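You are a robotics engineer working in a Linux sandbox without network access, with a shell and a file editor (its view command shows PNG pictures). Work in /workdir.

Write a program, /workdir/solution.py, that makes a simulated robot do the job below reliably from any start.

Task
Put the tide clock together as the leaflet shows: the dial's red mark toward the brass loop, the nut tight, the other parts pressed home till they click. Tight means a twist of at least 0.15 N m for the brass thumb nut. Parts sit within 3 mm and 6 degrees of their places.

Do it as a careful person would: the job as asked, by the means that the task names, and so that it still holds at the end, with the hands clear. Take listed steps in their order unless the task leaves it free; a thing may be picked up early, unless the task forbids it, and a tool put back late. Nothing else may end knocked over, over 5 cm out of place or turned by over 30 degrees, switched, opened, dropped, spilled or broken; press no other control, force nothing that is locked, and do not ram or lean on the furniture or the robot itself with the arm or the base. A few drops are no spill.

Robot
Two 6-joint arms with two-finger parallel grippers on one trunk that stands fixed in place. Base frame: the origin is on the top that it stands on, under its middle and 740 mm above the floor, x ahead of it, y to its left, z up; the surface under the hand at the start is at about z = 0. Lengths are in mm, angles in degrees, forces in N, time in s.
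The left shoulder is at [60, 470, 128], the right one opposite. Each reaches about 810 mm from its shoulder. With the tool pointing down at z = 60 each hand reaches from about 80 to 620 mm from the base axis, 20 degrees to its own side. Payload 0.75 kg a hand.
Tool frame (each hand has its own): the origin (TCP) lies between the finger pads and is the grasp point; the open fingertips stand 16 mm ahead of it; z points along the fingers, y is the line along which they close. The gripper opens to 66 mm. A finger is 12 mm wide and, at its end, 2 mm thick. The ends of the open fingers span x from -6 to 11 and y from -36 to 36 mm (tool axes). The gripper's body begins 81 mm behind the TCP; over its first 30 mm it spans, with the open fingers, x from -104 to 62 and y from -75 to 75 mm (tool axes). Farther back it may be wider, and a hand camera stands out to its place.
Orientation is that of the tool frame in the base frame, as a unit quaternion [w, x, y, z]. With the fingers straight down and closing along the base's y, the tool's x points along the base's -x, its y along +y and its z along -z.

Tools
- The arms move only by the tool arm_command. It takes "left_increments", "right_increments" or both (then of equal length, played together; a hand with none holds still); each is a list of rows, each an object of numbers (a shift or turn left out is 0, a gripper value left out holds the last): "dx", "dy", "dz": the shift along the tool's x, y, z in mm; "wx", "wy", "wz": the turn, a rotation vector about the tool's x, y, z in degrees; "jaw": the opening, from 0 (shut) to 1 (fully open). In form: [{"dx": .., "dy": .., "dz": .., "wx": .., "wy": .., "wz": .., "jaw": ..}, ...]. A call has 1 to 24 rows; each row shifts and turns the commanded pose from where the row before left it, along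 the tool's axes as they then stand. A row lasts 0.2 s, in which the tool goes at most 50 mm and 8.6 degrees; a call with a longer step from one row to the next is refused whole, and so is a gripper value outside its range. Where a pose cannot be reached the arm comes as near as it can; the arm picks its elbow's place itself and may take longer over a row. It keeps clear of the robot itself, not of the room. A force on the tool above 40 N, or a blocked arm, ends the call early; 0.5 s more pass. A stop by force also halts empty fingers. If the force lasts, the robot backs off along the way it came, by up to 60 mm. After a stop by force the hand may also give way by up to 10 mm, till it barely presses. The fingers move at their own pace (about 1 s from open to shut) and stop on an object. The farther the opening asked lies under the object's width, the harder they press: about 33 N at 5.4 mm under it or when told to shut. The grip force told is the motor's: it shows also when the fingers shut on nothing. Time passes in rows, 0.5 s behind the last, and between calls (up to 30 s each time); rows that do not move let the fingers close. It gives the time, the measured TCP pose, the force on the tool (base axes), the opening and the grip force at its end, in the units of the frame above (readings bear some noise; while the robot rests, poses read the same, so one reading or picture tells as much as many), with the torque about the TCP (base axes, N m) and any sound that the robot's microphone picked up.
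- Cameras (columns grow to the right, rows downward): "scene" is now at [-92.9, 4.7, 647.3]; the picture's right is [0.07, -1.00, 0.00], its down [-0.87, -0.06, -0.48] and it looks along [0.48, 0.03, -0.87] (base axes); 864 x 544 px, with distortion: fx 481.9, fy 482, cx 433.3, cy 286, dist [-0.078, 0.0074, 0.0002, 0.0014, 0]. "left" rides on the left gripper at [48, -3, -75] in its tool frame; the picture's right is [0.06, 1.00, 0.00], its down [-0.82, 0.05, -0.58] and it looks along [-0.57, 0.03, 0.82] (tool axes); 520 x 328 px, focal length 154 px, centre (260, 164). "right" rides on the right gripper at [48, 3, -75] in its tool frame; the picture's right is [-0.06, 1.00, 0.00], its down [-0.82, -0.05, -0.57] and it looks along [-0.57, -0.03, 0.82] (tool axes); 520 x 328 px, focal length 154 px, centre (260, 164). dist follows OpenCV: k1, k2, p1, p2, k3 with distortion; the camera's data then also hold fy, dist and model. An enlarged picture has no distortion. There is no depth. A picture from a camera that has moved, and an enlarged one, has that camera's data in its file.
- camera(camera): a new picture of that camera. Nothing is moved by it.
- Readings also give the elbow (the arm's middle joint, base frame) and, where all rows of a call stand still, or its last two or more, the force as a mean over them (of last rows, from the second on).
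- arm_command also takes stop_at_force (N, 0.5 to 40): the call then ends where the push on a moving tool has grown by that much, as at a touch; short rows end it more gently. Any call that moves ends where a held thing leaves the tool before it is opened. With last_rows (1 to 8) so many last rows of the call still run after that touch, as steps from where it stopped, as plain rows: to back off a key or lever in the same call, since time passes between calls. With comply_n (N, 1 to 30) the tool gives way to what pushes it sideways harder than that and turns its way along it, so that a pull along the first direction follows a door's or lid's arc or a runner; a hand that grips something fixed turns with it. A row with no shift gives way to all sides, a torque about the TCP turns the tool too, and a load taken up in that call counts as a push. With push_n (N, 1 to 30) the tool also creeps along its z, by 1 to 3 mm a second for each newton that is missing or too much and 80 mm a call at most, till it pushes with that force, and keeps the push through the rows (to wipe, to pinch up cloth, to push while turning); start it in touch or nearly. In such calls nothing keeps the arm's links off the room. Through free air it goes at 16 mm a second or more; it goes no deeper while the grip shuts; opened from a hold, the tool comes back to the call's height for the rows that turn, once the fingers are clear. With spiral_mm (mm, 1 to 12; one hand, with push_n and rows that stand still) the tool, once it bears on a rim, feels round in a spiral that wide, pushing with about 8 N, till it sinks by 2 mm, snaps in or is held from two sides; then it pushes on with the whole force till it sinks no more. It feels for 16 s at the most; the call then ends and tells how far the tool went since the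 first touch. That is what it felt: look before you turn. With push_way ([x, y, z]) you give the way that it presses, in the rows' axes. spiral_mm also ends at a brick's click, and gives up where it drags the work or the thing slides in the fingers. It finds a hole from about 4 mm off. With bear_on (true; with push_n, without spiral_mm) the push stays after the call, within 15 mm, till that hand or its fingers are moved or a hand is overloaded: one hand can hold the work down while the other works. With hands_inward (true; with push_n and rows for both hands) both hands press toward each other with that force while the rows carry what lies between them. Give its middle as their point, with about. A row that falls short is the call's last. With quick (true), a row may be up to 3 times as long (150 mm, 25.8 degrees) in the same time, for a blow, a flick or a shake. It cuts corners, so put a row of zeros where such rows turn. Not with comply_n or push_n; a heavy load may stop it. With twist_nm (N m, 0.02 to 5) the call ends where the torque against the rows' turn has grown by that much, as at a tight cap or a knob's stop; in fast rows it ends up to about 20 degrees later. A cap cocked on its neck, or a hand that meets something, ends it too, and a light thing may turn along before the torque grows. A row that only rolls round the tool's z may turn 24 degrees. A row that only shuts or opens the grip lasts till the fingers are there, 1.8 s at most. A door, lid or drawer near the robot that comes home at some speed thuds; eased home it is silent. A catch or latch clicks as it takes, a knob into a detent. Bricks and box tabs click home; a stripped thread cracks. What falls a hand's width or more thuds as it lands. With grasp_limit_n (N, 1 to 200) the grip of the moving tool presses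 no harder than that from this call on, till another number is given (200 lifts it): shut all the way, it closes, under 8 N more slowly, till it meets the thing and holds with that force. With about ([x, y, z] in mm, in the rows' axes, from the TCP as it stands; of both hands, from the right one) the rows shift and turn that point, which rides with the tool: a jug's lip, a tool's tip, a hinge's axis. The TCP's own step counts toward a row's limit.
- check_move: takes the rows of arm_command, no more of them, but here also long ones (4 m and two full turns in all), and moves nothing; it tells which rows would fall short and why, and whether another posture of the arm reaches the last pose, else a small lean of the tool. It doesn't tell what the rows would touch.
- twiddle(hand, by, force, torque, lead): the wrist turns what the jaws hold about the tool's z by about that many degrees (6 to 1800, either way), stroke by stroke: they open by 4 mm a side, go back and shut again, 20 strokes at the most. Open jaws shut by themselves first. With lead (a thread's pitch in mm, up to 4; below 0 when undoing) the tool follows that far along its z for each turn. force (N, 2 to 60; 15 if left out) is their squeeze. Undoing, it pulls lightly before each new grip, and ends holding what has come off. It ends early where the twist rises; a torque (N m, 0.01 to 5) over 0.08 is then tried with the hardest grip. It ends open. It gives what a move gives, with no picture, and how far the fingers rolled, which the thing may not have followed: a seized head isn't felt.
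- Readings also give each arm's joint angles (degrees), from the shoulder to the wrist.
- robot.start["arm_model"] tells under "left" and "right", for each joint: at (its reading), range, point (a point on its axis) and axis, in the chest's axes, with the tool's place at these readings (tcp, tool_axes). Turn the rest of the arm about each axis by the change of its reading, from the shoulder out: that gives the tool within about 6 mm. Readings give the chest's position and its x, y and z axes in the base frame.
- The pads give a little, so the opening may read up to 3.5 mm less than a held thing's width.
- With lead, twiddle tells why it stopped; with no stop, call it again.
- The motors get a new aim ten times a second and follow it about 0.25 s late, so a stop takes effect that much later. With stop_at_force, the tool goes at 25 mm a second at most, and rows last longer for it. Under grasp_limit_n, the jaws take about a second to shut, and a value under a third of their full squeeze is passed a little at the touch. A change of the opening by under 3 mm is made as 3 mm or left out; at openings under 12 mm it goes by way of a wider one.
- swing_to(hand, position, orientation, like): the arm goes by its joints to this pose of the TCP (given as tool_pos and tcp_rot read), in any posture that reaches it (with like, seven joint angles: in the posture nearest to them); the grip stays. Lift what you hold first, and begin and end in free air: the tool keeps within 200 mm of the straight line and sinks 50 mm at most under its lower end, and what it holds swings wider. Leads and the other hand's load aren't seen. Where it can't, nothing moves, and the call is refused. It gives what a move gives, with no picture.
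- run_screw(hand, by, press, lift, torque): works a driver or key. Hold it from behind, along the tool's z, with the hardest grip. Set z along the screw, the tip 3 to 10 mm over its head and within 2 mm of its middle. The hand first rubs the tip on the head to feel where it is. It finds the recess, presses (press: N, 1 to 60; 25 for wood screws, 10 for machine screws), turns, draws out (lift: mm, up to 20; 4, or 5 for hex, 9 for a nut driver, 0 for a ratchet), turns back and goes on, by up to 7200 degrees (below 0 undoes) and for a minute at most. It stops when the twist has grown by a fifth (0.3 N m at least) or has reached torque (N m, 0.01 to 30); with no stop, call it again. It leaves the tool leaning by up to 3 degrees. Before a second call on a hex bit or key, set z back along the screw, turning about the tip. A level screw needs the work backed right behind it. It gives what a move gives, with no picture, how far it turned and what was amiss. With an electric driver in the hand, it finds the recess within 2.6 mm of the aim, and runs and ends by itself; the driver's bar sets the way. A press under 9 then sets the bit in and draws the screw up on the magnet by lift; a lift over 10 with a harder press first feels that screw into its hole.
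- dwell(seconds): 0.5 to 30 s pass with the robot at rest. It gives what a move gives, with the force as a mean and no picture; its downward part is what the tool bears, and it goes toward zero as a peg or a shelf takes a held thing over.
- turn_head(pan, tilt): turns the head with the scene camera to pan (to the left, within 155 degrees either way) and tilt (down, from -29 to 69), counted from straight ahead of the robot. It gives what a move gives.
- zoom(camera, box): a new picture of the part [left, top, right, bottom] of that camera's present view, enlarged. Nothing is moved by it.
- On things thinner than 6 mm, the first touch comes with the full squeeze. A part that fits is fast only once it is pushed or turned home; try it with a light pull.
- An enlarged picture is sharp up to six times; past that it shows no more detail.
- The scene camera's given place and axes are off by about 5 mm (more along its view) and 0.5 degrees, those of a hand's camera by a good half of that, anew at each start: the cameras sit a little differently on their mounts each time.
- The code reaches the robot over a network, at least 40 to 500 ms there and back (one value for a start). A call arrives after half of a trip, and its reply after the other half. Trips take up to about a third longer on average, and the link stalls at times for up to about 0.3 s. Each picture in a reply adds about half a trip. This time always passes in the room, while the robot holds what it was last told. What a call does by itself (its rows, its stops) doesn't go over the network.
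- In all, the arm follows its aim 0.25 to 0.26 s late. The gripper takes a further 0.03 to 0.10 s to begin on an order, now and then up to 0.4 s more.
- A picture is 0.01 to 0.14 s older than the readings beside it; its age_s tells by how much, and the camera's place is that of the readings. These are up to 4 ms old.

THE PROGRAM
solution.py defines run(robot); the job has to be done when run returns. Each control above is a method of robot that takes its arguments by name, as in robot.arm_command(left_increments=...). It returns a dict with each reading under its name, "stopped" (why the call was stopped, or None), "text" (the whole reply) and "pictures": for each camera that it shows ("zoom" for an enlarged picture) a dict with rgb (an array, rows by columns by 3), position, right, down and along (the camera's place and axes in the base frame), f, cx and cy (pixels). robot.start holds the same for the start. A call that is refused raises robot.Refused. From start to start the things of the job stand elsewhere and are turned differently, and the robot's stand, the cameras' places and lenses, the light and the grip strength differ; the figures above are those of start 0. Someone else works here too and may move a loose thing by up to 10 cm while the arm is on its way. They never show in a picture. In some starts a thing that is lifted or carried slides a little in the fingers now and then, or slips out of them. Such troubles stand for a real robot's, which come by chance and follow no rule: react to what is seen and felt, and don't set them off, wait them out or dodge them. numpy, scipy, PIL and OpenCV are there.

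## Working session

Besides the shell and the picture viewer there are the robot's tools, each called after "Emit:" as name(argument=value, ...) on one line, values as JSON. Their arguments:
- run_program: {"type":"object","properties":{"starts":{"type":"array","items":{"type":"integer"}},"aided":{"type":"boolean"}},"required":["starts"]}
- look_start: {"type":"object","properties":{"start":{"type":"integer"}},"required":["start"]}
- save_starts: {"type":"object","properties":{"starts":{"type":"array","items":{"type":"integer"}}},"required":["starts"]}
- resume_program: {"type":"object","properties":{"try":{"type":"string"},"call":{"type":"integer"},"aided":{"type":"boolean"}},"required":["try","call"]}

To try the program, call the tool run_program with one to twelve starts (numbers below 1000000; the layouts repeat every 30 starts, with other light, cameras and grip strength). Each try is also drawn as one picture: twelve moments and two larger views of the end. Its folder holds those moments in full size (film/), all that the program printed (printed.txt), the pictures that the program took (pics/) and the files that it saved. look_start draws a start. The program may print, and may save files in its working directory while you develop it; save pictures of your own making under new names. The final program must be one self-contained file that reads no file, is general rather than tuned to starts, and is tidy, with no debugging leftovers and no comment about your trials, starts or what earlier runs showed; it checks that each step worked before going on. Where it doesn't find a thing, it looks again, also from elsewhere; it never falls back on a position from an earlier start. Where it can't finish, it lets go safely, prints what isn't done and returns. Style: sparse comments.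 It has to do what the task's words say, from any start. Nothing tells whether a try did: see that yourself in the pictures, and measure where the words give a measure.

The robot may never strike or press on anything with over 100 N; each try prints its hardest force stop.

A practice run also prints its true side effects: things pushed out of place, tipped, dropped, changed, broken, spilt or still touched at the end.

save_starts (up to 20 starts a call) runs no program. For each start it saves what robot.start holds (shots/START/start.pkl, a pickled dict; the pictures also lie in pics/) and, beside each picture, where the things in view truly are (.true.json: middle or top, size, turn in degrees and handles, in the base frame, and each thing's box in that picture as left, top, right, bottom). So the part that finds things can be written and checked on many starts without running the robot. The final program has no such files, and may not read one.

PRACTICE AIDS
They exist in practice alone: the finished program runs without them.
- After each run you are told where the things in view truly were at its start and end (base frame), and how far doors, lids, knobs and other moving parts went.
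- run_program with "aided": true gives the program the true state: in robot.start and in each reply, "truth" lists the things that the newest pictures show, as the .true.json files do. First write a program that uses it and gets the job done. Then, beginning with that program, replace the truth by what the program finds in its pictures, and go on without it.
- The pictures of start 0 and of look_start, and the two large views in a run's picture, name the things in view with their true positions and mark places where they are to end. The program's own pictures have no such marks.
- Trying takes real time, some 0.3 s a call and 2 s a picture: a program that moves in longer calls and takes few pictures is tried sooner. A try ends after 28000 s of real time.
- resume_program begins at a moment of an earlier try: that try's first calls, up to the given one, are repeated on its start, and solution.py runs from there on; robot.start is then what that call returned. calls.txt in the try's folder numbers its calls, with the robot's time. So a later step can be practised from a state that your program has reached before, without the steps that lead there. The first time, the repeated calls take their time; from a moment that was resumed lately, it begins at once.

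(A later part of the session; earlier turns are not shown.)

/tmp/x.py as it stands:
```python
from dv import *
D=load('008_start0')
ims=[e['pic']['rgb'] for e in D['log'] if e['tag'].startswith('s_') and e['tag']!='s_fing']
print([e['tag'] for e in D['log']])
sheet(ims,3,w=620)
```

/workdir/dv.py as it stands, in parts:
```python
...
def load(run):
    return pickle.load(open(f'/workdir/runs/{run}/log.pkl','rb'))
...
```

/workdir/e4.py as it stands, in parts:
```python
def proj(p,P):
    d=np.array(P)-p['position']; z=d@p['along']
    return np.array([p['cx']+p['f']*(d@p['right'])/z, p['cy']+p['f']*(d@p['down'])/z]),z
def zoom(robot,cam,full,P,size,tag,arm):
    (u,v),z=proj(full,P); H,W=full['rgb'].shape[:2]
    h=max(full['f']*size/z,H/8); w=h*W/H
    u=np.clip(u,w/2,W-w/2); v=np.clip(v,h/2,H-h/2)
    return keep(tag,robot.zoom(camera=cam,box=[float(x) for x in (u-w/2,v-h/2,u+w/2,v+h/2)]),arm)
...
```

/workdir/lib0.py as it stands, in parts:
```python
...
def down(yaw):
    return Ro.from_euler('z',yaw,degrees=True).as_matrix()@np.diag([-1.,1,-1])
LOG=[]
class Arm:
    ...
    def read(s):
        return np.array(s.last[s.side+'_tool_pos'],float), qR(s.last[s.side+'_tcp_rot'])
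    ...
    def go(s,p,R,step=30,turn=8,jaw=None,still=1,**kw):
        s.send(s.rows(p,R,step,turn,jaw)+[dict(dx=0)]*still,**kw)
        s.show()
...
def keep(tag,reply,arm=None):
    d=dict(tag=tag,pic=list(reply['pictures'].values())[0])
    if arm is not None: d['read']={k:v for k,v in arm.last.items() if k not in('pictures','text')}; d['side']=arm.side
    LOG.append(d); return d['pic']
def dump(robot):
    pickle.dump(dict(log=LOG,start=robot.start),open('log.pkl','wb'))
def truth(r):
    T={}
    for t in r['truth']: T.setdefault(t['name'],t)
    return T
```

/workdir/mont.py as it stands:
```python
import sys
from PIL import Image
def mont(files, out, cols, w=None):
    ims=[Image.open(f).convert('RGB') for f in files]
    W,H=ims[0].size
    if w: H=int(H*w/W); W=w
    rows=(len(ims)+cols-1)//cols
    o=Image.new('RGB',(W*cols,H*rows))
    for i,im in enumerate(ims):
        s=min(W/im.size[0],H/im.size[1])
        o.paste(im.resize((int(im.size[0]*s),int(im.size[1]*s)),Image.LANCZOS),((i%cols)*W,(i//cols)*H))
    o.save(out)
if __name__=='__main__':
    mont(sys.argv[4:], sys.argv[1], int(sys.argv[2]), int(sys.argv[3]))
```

View /workdir/v/a.png

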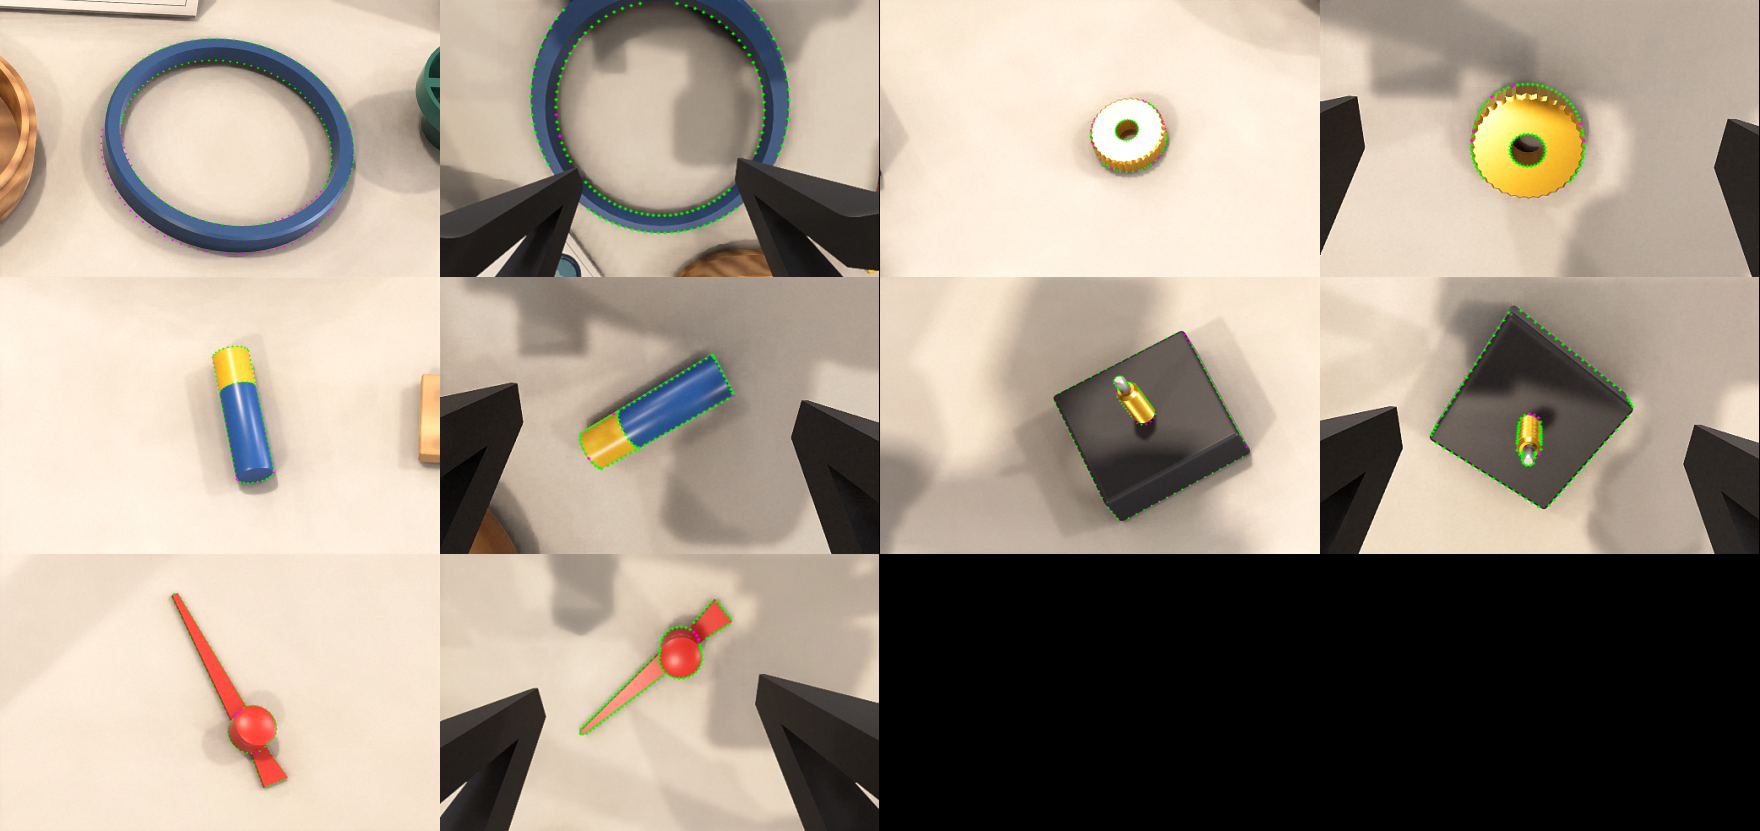

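```bash
cd /workdir; echo $PYTHONPATH; cp /tmp/x.py x.py; python3 x.py; cat t4.py; python3 mont.py v/b.png 3 620 runs/004_start0/pics/00[4-9]_zoom.png
```

```text
['scene', 's_case', 's_holder', 's_brack', 's_loop', 's_dial', 's_hub', 's_cell', 's_mov', 's_nut', 's_hand', 's_rim', 'dial_full', 'dial', 'dial_full', 'dial', 'dial_full', 'dial', 'mov_full', 'mov', 'mov_full', 'mov', 'mov_full', 'mov', 'nut_full', 'nut', 'nut_full', 'nut', 'nut_full', 'nut', 'cell_full', 'cell', 'cell_full', 'cell', 'cell_full', 'cell', 'holder_full', 'holder', 'holder_full', 'holder', 'holder_full', 'holder', 'holder_full', 'holder', 'hand_full', 'hand', 'hand_full', 'hand', 'hand_full', 'hand', 'rim_full', 'rim', 'rim_full', 'rim', 'rim_full', 'rim', 'jaw_full', 'jaw', 'jaw_full', 'jaw', 'jaw_full', 'jaw', 'jaw_full', 'jaw', 'jaw_full', 'jaw', 'jaw_full', 'jaw', 's_fing', 's_fing', 's_fing']
from dev import *
F=pickle.load(open('fits0.pkl','rb')); R1=pickle.load(open('fits1.pkl','rb'))
P0=dict(case=frame((356,63.2,0),yaw=-87),dial=frame((378,294,0),yaw=-119),nut=frame((216,166,0)),cell=frame((201,32,0),yaw=15),movement=frame((200,293,0),yaw=37),hand=frame((118,-179,0),yaw=-65)@frame((0,-19,0)),rim=frame((376,-156,0)))
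DIM['case']=dict(R1['case'][0],zb=2); DIM['dial'].update(z=3,ro=71,ri=69.9,ty=45.2,tx=11.7,tt=69.9)
corr=P0['case']@inv(R1['case'][1][0])
ims=[];res={}
for name,fixed in [('case',['R','zt','Rl','hx']),('dial',['H','Ro']),('rim',['R','H']),('nut',['H']),('cell',['x0']),('movement',[]),('hand',[])]:
    items=[];poses=[];pri=[]; sh=build(name)
    for k,(pic,T) in enumerate(F[name]):
        if pic['rgb'].shape[1]==864:
            v=View(pic,corr@camera_pose(pic))
            if not poses:
                T,_=search(v,sh,P0[name],6); poses.append(T); pri.append((P0[name],spread(2,.2,.1,1) if name!='case' else spread(2,2,.5,1)))
            items.append((v,0,0))
        else:
            side='right' if name in('rim','hand') else 'left'; v=hview(pic,side)
            if name=='case': T=R1['case'][1][len(poses)]
            sg=spread(5,5,1.5,2)
            if name in('nut','cell','movement','hand'):
                R=rot(np.radians([1.6,-1.2,0.6] if side=='left' else [-1,2.3,-4.8]))@P0[name][:3,:3]; T=frame(T[:3,3],R); sg=spread(5,5,.6,2)
            poses.append(T); pri.append((T,sg)); items.append((v,len(poses)-1,0))
    mk=lambda d,e:build(name,d)
    dim,poses=joint(mk,DIM[name],[],items,poses,pri,(3,2,2),verbose=False)
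    print(name)
    dim,poses=joint(mk,dim,[k for k in dim if k not in fixed],items,poses,pri,(2,2,2,1.5,1,1,1,.6,.6) if name!='dial' else (1,1,.6,.6,.6),dsig=2)
    for T in poses[:4]: d=offset(T,P0[name]); print(d[:3],np.degrees(d[3:]))
    res[name]=(dim,poses)
    if name not in('case','dial'):
      for v,g,_ in (items[:1]+items[-1:]): ims.append(draw(v,mk(dim,0),poses[g]))
sheet(ims,4,w=440)
pickle.dump(res,open('fits2.pkl','wb'))
```

View /workdir/v/a.png

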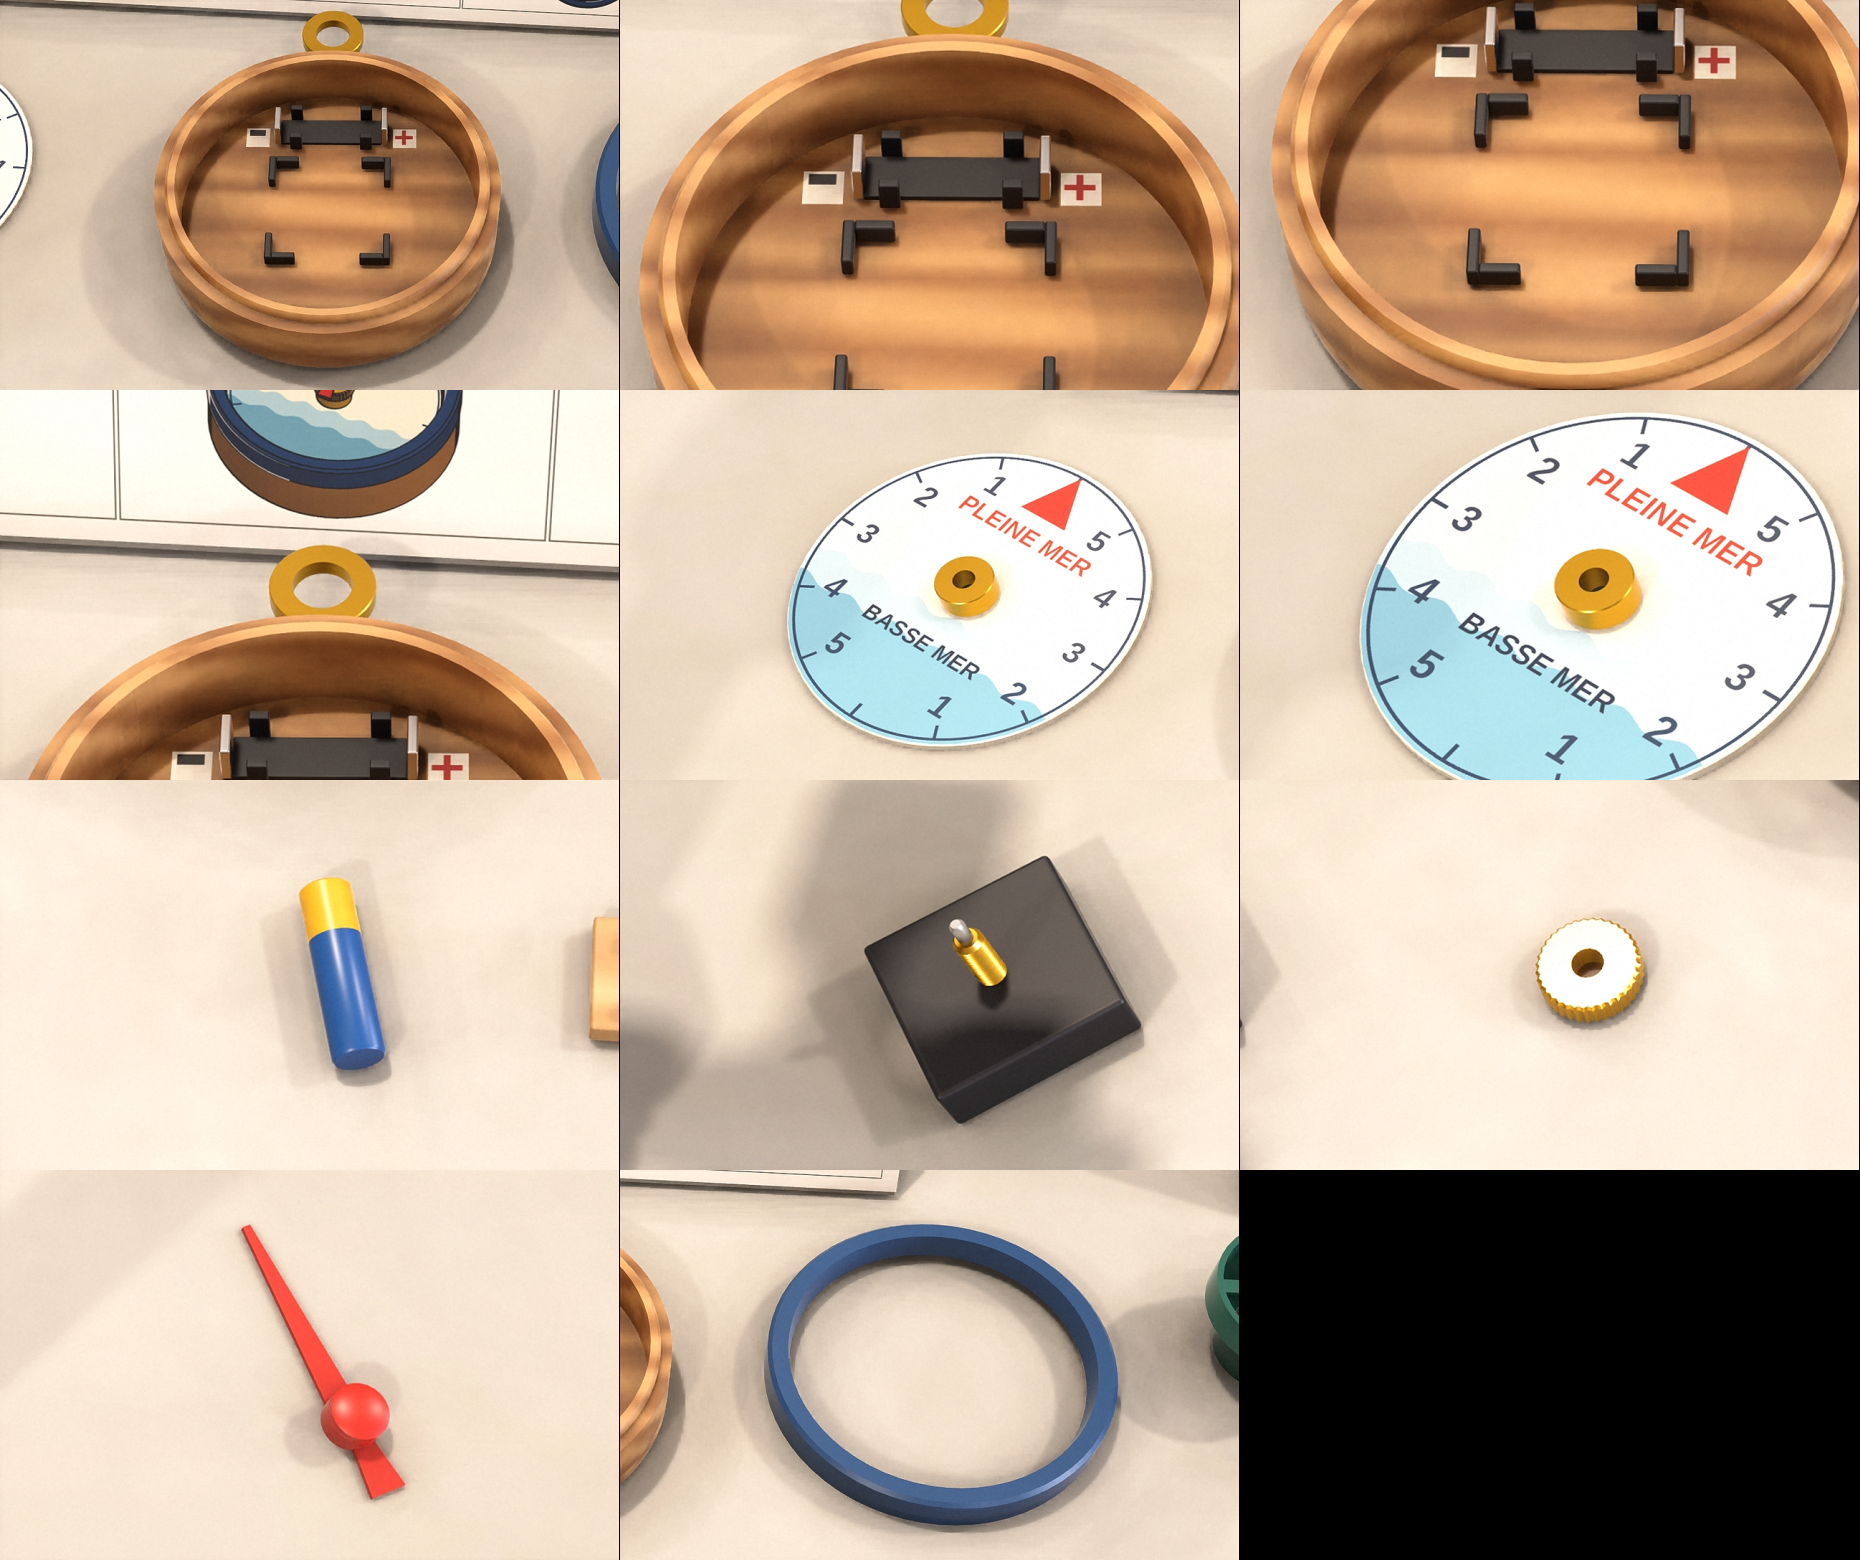

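View /workdir/v/b.png

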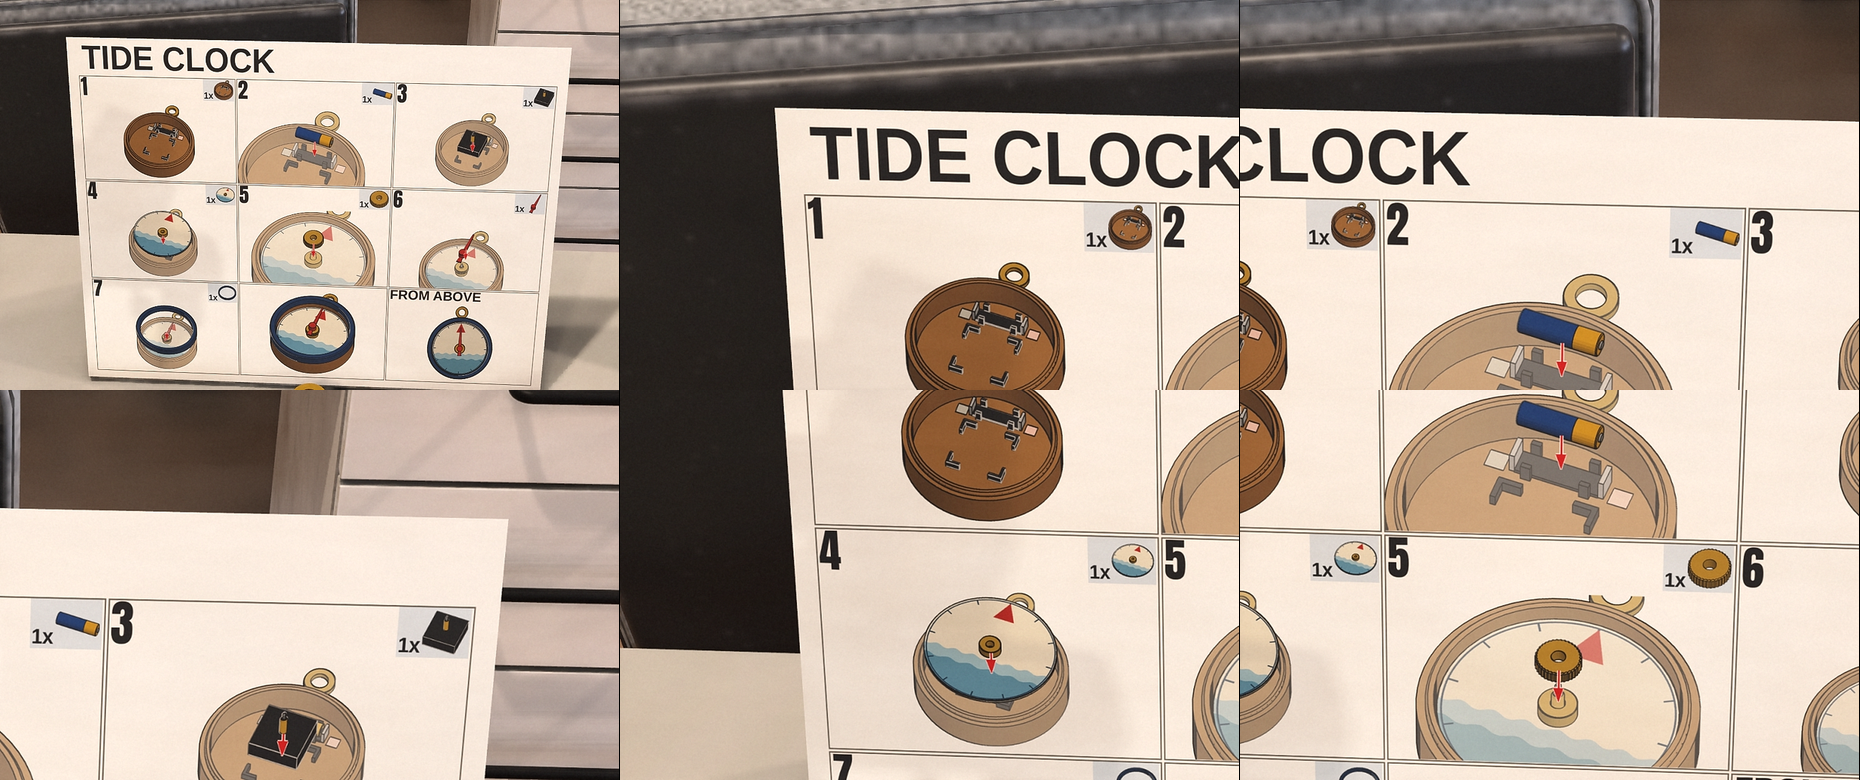

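```bash
cd /workdir; cat > e5.py <<'E'
def run(robot):
    T=truth(robot.start); rng=np.random.default_rng(1)
    L=Arm(robot,'left'); Rr=Arm(robot,'right')
    for A in (L,Rr): A.show=lambda *a:None
    Rr.go([200,-300,280],down(0)); L.go([260,360,280],down(0))
    full=keep('scene',robot.camera(camera='scene'))
    a=np.radians(T['tide clock case']['yaw']+90)
    C=np.array(T['tide clock case']['centre'])-15*np.array([np.cos(a),np.sin(a),0])
    Dl=np.array(T['tide dial']['centre']); Rm=np.array(T['blue clock rim']['centre'])
    for tag,P,s in [('case',C,190),('dial',Dl,150),('rim',Rm,190),('movement',T['clock movement']['centre'],90),('nut',T['brass thumb nut']['centre'],60),('cell',T['clock cell']['centre'],60),('hand',T['red clock hand']['centre'],90)]:
        zoom(robot,'scene',full,P,s,tag,None)
    def shot(A,P,s,tag):
        p,R=A.read(); M=MOUNT[A.side]; Rc=R@M[1]
        cam=dict(position=p+R@M[0],right=Rc[:,0],down=Rc[:,1],along=Rc[:,2],f=153.5,cx=260,cy=164,rgb=np.zeros((328,520)))
        (u,v),z=proj(cam,P); h=min(153.5*s/z,328); w=h*520/328
        u=np.clip(u,w/2,520-w/2); v=np.clip(v,h/2,328-h/2)
        keep(tag,robot.zoom(camera=A.side,box=[float(x) for x in (u-w/2,v-h/2,u+w/2,v+h/2)]),A); LOG[-1]['cmd']=(A.p.copy(),A.R.copy())
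    def tour(A,P,s,tag,yaws,z0,z1,spread=40):
        sh=np.array([60,470 if A.side=='left' else -470])
        for i,yaw in enumerate(yaws):
            R=Ro.from_rotvec(np.r_[rng.normal(0,.12,2),0]*(i%3==2)).as_matrix()@down(yaw)
            p=np.r_[P[:2]+rng.uniform(-spread,spread,2),rng.uniform(z0,z1)]+R[:,0]*15
            d=np.linalg.norm(p[:2]-sh)
            if d>530: p[:2]=sh+(p[:2]-sh)*530/d
            if i==0: A.go([A.p[0],A.p[1],200],A.R); A.go([p[0],p[1],200],R)
            A.go(p,R,still=2); shot(A,P,s,tag)
    for A in (L,Rr): keep('fingers',robot.zoom(camera=A.side,box=[173,90,347,200]),A)
    tour(L,C,230,'case',[0,50,100,60,10,-40,-90,-140,-180,-140,-100,-50,0,0],100,180)
    tour(L,Dl,200,'dial',[0,60,120,70,20,-40,-100,-150,-90,-30],70,150)
    L.go([Dl[0]-15,Dl[1],70],down(0),still=2); shot(L,Dl,200,'dial')
    for d in ([6,0,0,0],[0,6,0,0],[0,0,6,0],[0,0,0,4]):
        for k in (1,-1,-1,1):
            L.go(L.p+k*np.array(d[:3]),Ro.from_euler('z',k*d[3],degrees=True).as_matrix()@L.R,still=2); shot(L,Dl,200,'dial')
    tour(L,np.array(T['clock movement']['centre']),110,'movement',[0,70,-20,-90],80,120,20)
    tour(L,np.array(T['brass thumb nut']['centre']),80,'nut',[-70,0,70],60,90,15)
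    L.go([L.p[0],L.p[1],200],L.R); L.go([260,360,280],down(0))
    tour(Rr,Rm,230,'rim',[0,-50,-100,-60,0,50,100,150,100,40,0],80,170)
    tour(Rr,np.array(T['red clock hand']['centre']),120,'hand',[0,-60,0,60],60,100,15)
    tour(Rr,C,230,'case',[0,-60,0,60,120],100,170)
    dump(robot)
MOUNT=dict(left=(np.array([47.66,-2.95,-75.58]),Ro.from_rotvec(np.radians([-28.08,-26.45,83.61])).as_matrix()),right=(np.array([47.64,2.66,-74.93]),Ro.from_rotvec(np.radians([-26.88,-28.51,90.22])).as_matrix()))
E
cat lib0.py > solution.py; sed -n '1,/^def run/p' e4.py | head -n -1 >> solution.py; cat e5.py >> solution.py; grep -n "^def " solution.py
cat > x.py <<'E'
import pickle,json,numpy as np
for s in range(20):
    t=json.load(open(f'shots/{s}/pics/000_scene.true.json')) if False else None
import glob
print(glob.glob('shots/1/**',recursive=True))
E
python3 x.py; head -c 900 shots/1/pics/000_scene.true.json
```

```text
3:def qR(q): return Ro.from_quat([q[1],q[2],q[3],q[0]]).as_matrix()
4:def down(yaw):
37:def keep(tag,reply,arm=None):
41:def dump(robot):
43:def truth(r):
47:def proj(p,P):
50:def zoom(robot,cam,full,P,size,tag,arm):
55:def run(robot):
['shots/1/', 'shots/1/start.pkl', 'shots/1/pics', 'shots/1/pics/000_scene.png', 'shots/1/pics/000_left.json', 'shots/1/pics/000_left.png', 'shots/1/pics/000_scene.json', 'shots/1/pics/000_scene.true.json', 'shots/1/pics/000_right.true.json', 'shots/1/pics/000_right.png', 'shots/1/pics/000_left.true.json', 'shots/1/pics/000_right.json']
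{"time_s": 0.0, "things": [{"name": "tide clock case", "centre": [397.0, 29.0, 21.0], "size": [170.0, 200.0, 41.0], "yaw": -84.0, "tilt": 0, "foot_top_z": [0.0, 41.0], "box": [393, 215, 505, 327]}, {"name": "tide dial", "centre": [421.0, 236.0, 6.0], "size": [146.0, 146.0, 12.0], "yaw": -87.0, "tilt": 0, "foot_top_z": [0.0, 12.0], "box": [281, 220, 369, 291]}, {"name": "clock cell", "centre": [212.0, 41.0, 7.0], "size": [50.0, 14.0, 14.0], "yaw": -95.0, "tilt": 0, "foot_top_z": [0.0, 14.0], "box": [411, 370, 447, 385]}, {"name": "clock movement", "centre": [204.0, 126.0, 23.0], "size": [54.0, 54.0, 47.0], "yaw": -161.0, "tilt": 0, "foot_top_z": [0.0, 47.0], "box": [345, 354, 391, 401]}, {"name": "brass thumb nut", "centre": [82.0, 247.0, 4.0], "size": [28.0, 28.0, 8.0], "yaw": 74.0, "tilt": 0, "foot_top_z": [0.0, 8.0], "box": [250, 445, 273, 468]}, {"name": "red clock hand", "centre": [1
```

Emit:
run_program(starts=[0,1,2], aided=true)

```text
start 0: the program ran to its end; ended at 212 s after 164 calls; force stops 0; side effects: none; picture: runs/009_start0/film.png
truly, at the start (base frame, mm): tide clock case middle [371.0, 64.0, 21.0], turned -87.0 degrees; tide dial middle [378.0, 294.0, 6.0], turned -119.0 degrees; clock cell middle [201.0, 32.0, 7.0], turned 15.0 degrees; clock movement middle [200.0, 293.0, 23.0], turned 37.0 degrees; brass thumb nut middle [216.0, 166.0, 4.0], turned -1.0 degrees; red clock hand middle [118.0, -179.0, 6.0], turned -65.0 degrees; blue clock rim middle [376.0, -156.0, 9.0], turned -80.0 degrees; cell cradle middle [205.0, -65.0, 7.0], turned -90.0 degrees; green hopper middle [405.0, -325.0, 25.0], turned -90.0 degrees; white sleeve middle [310.0, -340.0, 11.0], turned -90.0 degrees; leaflet middle [589.0, 70.0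, 133.0], turned -90.0 degrees; grounds tray middle [210.0, -359.0, 19.0], turned -180.0 degrees; cone burr middle [320.0, -420.0, 13.0], turned -90.0 degrees; ring burr middle [410.0, -420.0, 10.0], turned -90.0 degrees
truly, at the end (base frame, mm): tide clock case middle [371.0, 64.0, 21.0], turned -87.0 degrees; tide dial middle [378.0, 294.0, 6.0], turned -119.0 degrees; clock cell middle [201.0, 32.0, 7.0], turned 15.0 degrees; clock movement middle [203.0, 353.0, 23.0], turned 37.0 degrees; brass thumb nut middle [216.0, 166.0, 4.0], turned -1.0 degrees; red clock hand middle [118.0, -179.0, 6.0], turned -65.0 degrees; blue clock rim middle [376.0, -156.0, 9.0], turned -80.0 degrees; cell cradle middle [205.0, -65.0, 7.0], turned -90.0 degrees; leaflet middle [589.0, 70.0, 133.0], turned -90.0 degrees; green hopper middle [405.0, -325.0, 25.0], turned -90.0 degrees; white sleeve middle [310.0, -340.0, 11.0], turned -90.0 degrees; grounds tray middle [210.0, -359.0, 19.0], turned -180.0 degrees; cone burr middle [320.0, -420.0, 13.0], turned -90.0 degrees; ring burr middle [410.0, -420.0, 10.0], turned -90.0 degrees

start 1: the program ran to its end; ended at 186 s after 164 calls; force stops 0; side effects: none; picture: runs/009_start1/film.png
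truly, at the start (base frame, mm): tide clock case middle [397.0, 29.0, 21.0], turned -84.0 degrees; tide dial middle [421.0, 236.0, 6.0], turned -87.0 degrees; clock cell middle [212.0, 41.0, 7.0], turned -95.0 degrees; clock movement middle [204.0, 126.0, 23.0], turned -161.0 degrees; brass thumb nut middle [82.0, 247.0, 4.0], turned 74.0 degrees; red clock hand middle [161.0, -167.0, 6.0], turned -77.0 degrees; blue clock rim middle [397.0, -216.0, 9.0], turned -86.0 degrees; cell cradle middle [255.0, -115.0, 7.0], turned -90.0 degrees; leaflet middle [626.0, 49.0, 133.0], turned -88.0 degrees; white sleeve middle [360.0, -390.0, 11.0], turned -90.0 degrees; green hopper middle [455.0, -375.0, 25.0], turned -90.0 degrees; grounds tray middle [260.0, -409.0, 19.0], turned -180.0 degrees
truly, at the end (base frame, mm): tide clock case middle [397.0, 29.0, 21.0], turned -84.0 degrees; tide dial middle [421.0, 236.0, 6.0], turned -87.0 degrees; clock cell middle [212.0, 41.0, 7.0], turned -95.0 degrees; clock movement middle [204.0, 126.0, 23.0], turned -161.0 degrees; brass thumb nut middle [82.0, 247.0, 4.0], turned 74.0 degrees; red clock hand middle [161.0, -167.0, 6.0], turned -77.0 degrees; blue clock rim middle [397.0, -216.0, 9.0], turned -86.0 degrees; cell cradle middle [255.0, -115.0, 7.0], turned -90.0 degrees; leaflet middle [626.0, 49.0, 133.0], turned -88.0 degrees; green hopper middle [455.0, -375.0, 25.0], turned -90.0 degrees; white sleeve middle [360.0, -390.0, 11.0], turned -90.0 degrees; grounds tray middle [260.0, -409.0, 19.0], turned -180.0 degrees; cone burr middle [370.0, -470.0, 13.0], turned -90.0 degrees; ring burr middle [460.0, -470.0, 10.0], turned -90.0 degrees

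start 2: the program ran to its end; ended at 234 s after 164 calls; force stops 0; side effects: none; picture: runs/009_start2/film.png
truly, at the start (base frame, mm): tide clock case middle [382.0, 108.0, 21.0], turned 65.0 degrees; tide dial middle [505.0, 340.0, 6.0], turned -77.0 degrees; clock cell middle [180.0, 126.0, 7.0], turned -14.0 degrees; clock movement middle [181.0, -7.0, 23.0], turned 127.0 degrees; brass thumb nut middle [144.0, 243.0, 4.0], turned 0.0 degrees; red clock hand middle [171.0, -200.0, 6.0], turned -89.0 degrees; blue clock rim middle [396.0, -141.0, 9.0], turned -88.0 degrees; cell cradle middle [255.0, -115.0, 7.0], turned -90.0 degrees; leaflet middle [635.0, -15.0, 133.0], turned -90.0 degrees; white sleeve middle [360.0, -390.0, 11.0], turned -90.0 degrees
truly, at the end (base frame, mm): tide clock case middle [382.0, 108.0, 21.0], turned 65.0 degrees; tide dial middle [505.0, 340.0, 6.0], turned -77.0 degrees; clock cell middle [180.0, 126.0, 7.0], turned -14.0 degrees; clock movement middle [181.0, -7.0, 23.0], turned 127.0 degrees; brass thumb nut middle [144.0, 243.0, 4.0], turned 0.0 degrees; red clock hand middle [171.0, -200.0, 6.0], turned -89.0 degrees; blue clock rim middle [396.0, -141.0, 9.0], turned -88.0 degrees; cell cradle middle [255.0, -115.0, 7.0], turned -90.0 degrees; leaflet middle [635.0, -15.0, 133.0], turned -90.0 degrees; green hopper middle [455.0, -375.0, 25.0], turned -90.0 degrees; white sleeve middle [360.0, -390.0, 11.0], turned -90.0 degrees; grounds tray middle [260.0, -409.0, 19.0], turned -180.0 degrees
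```

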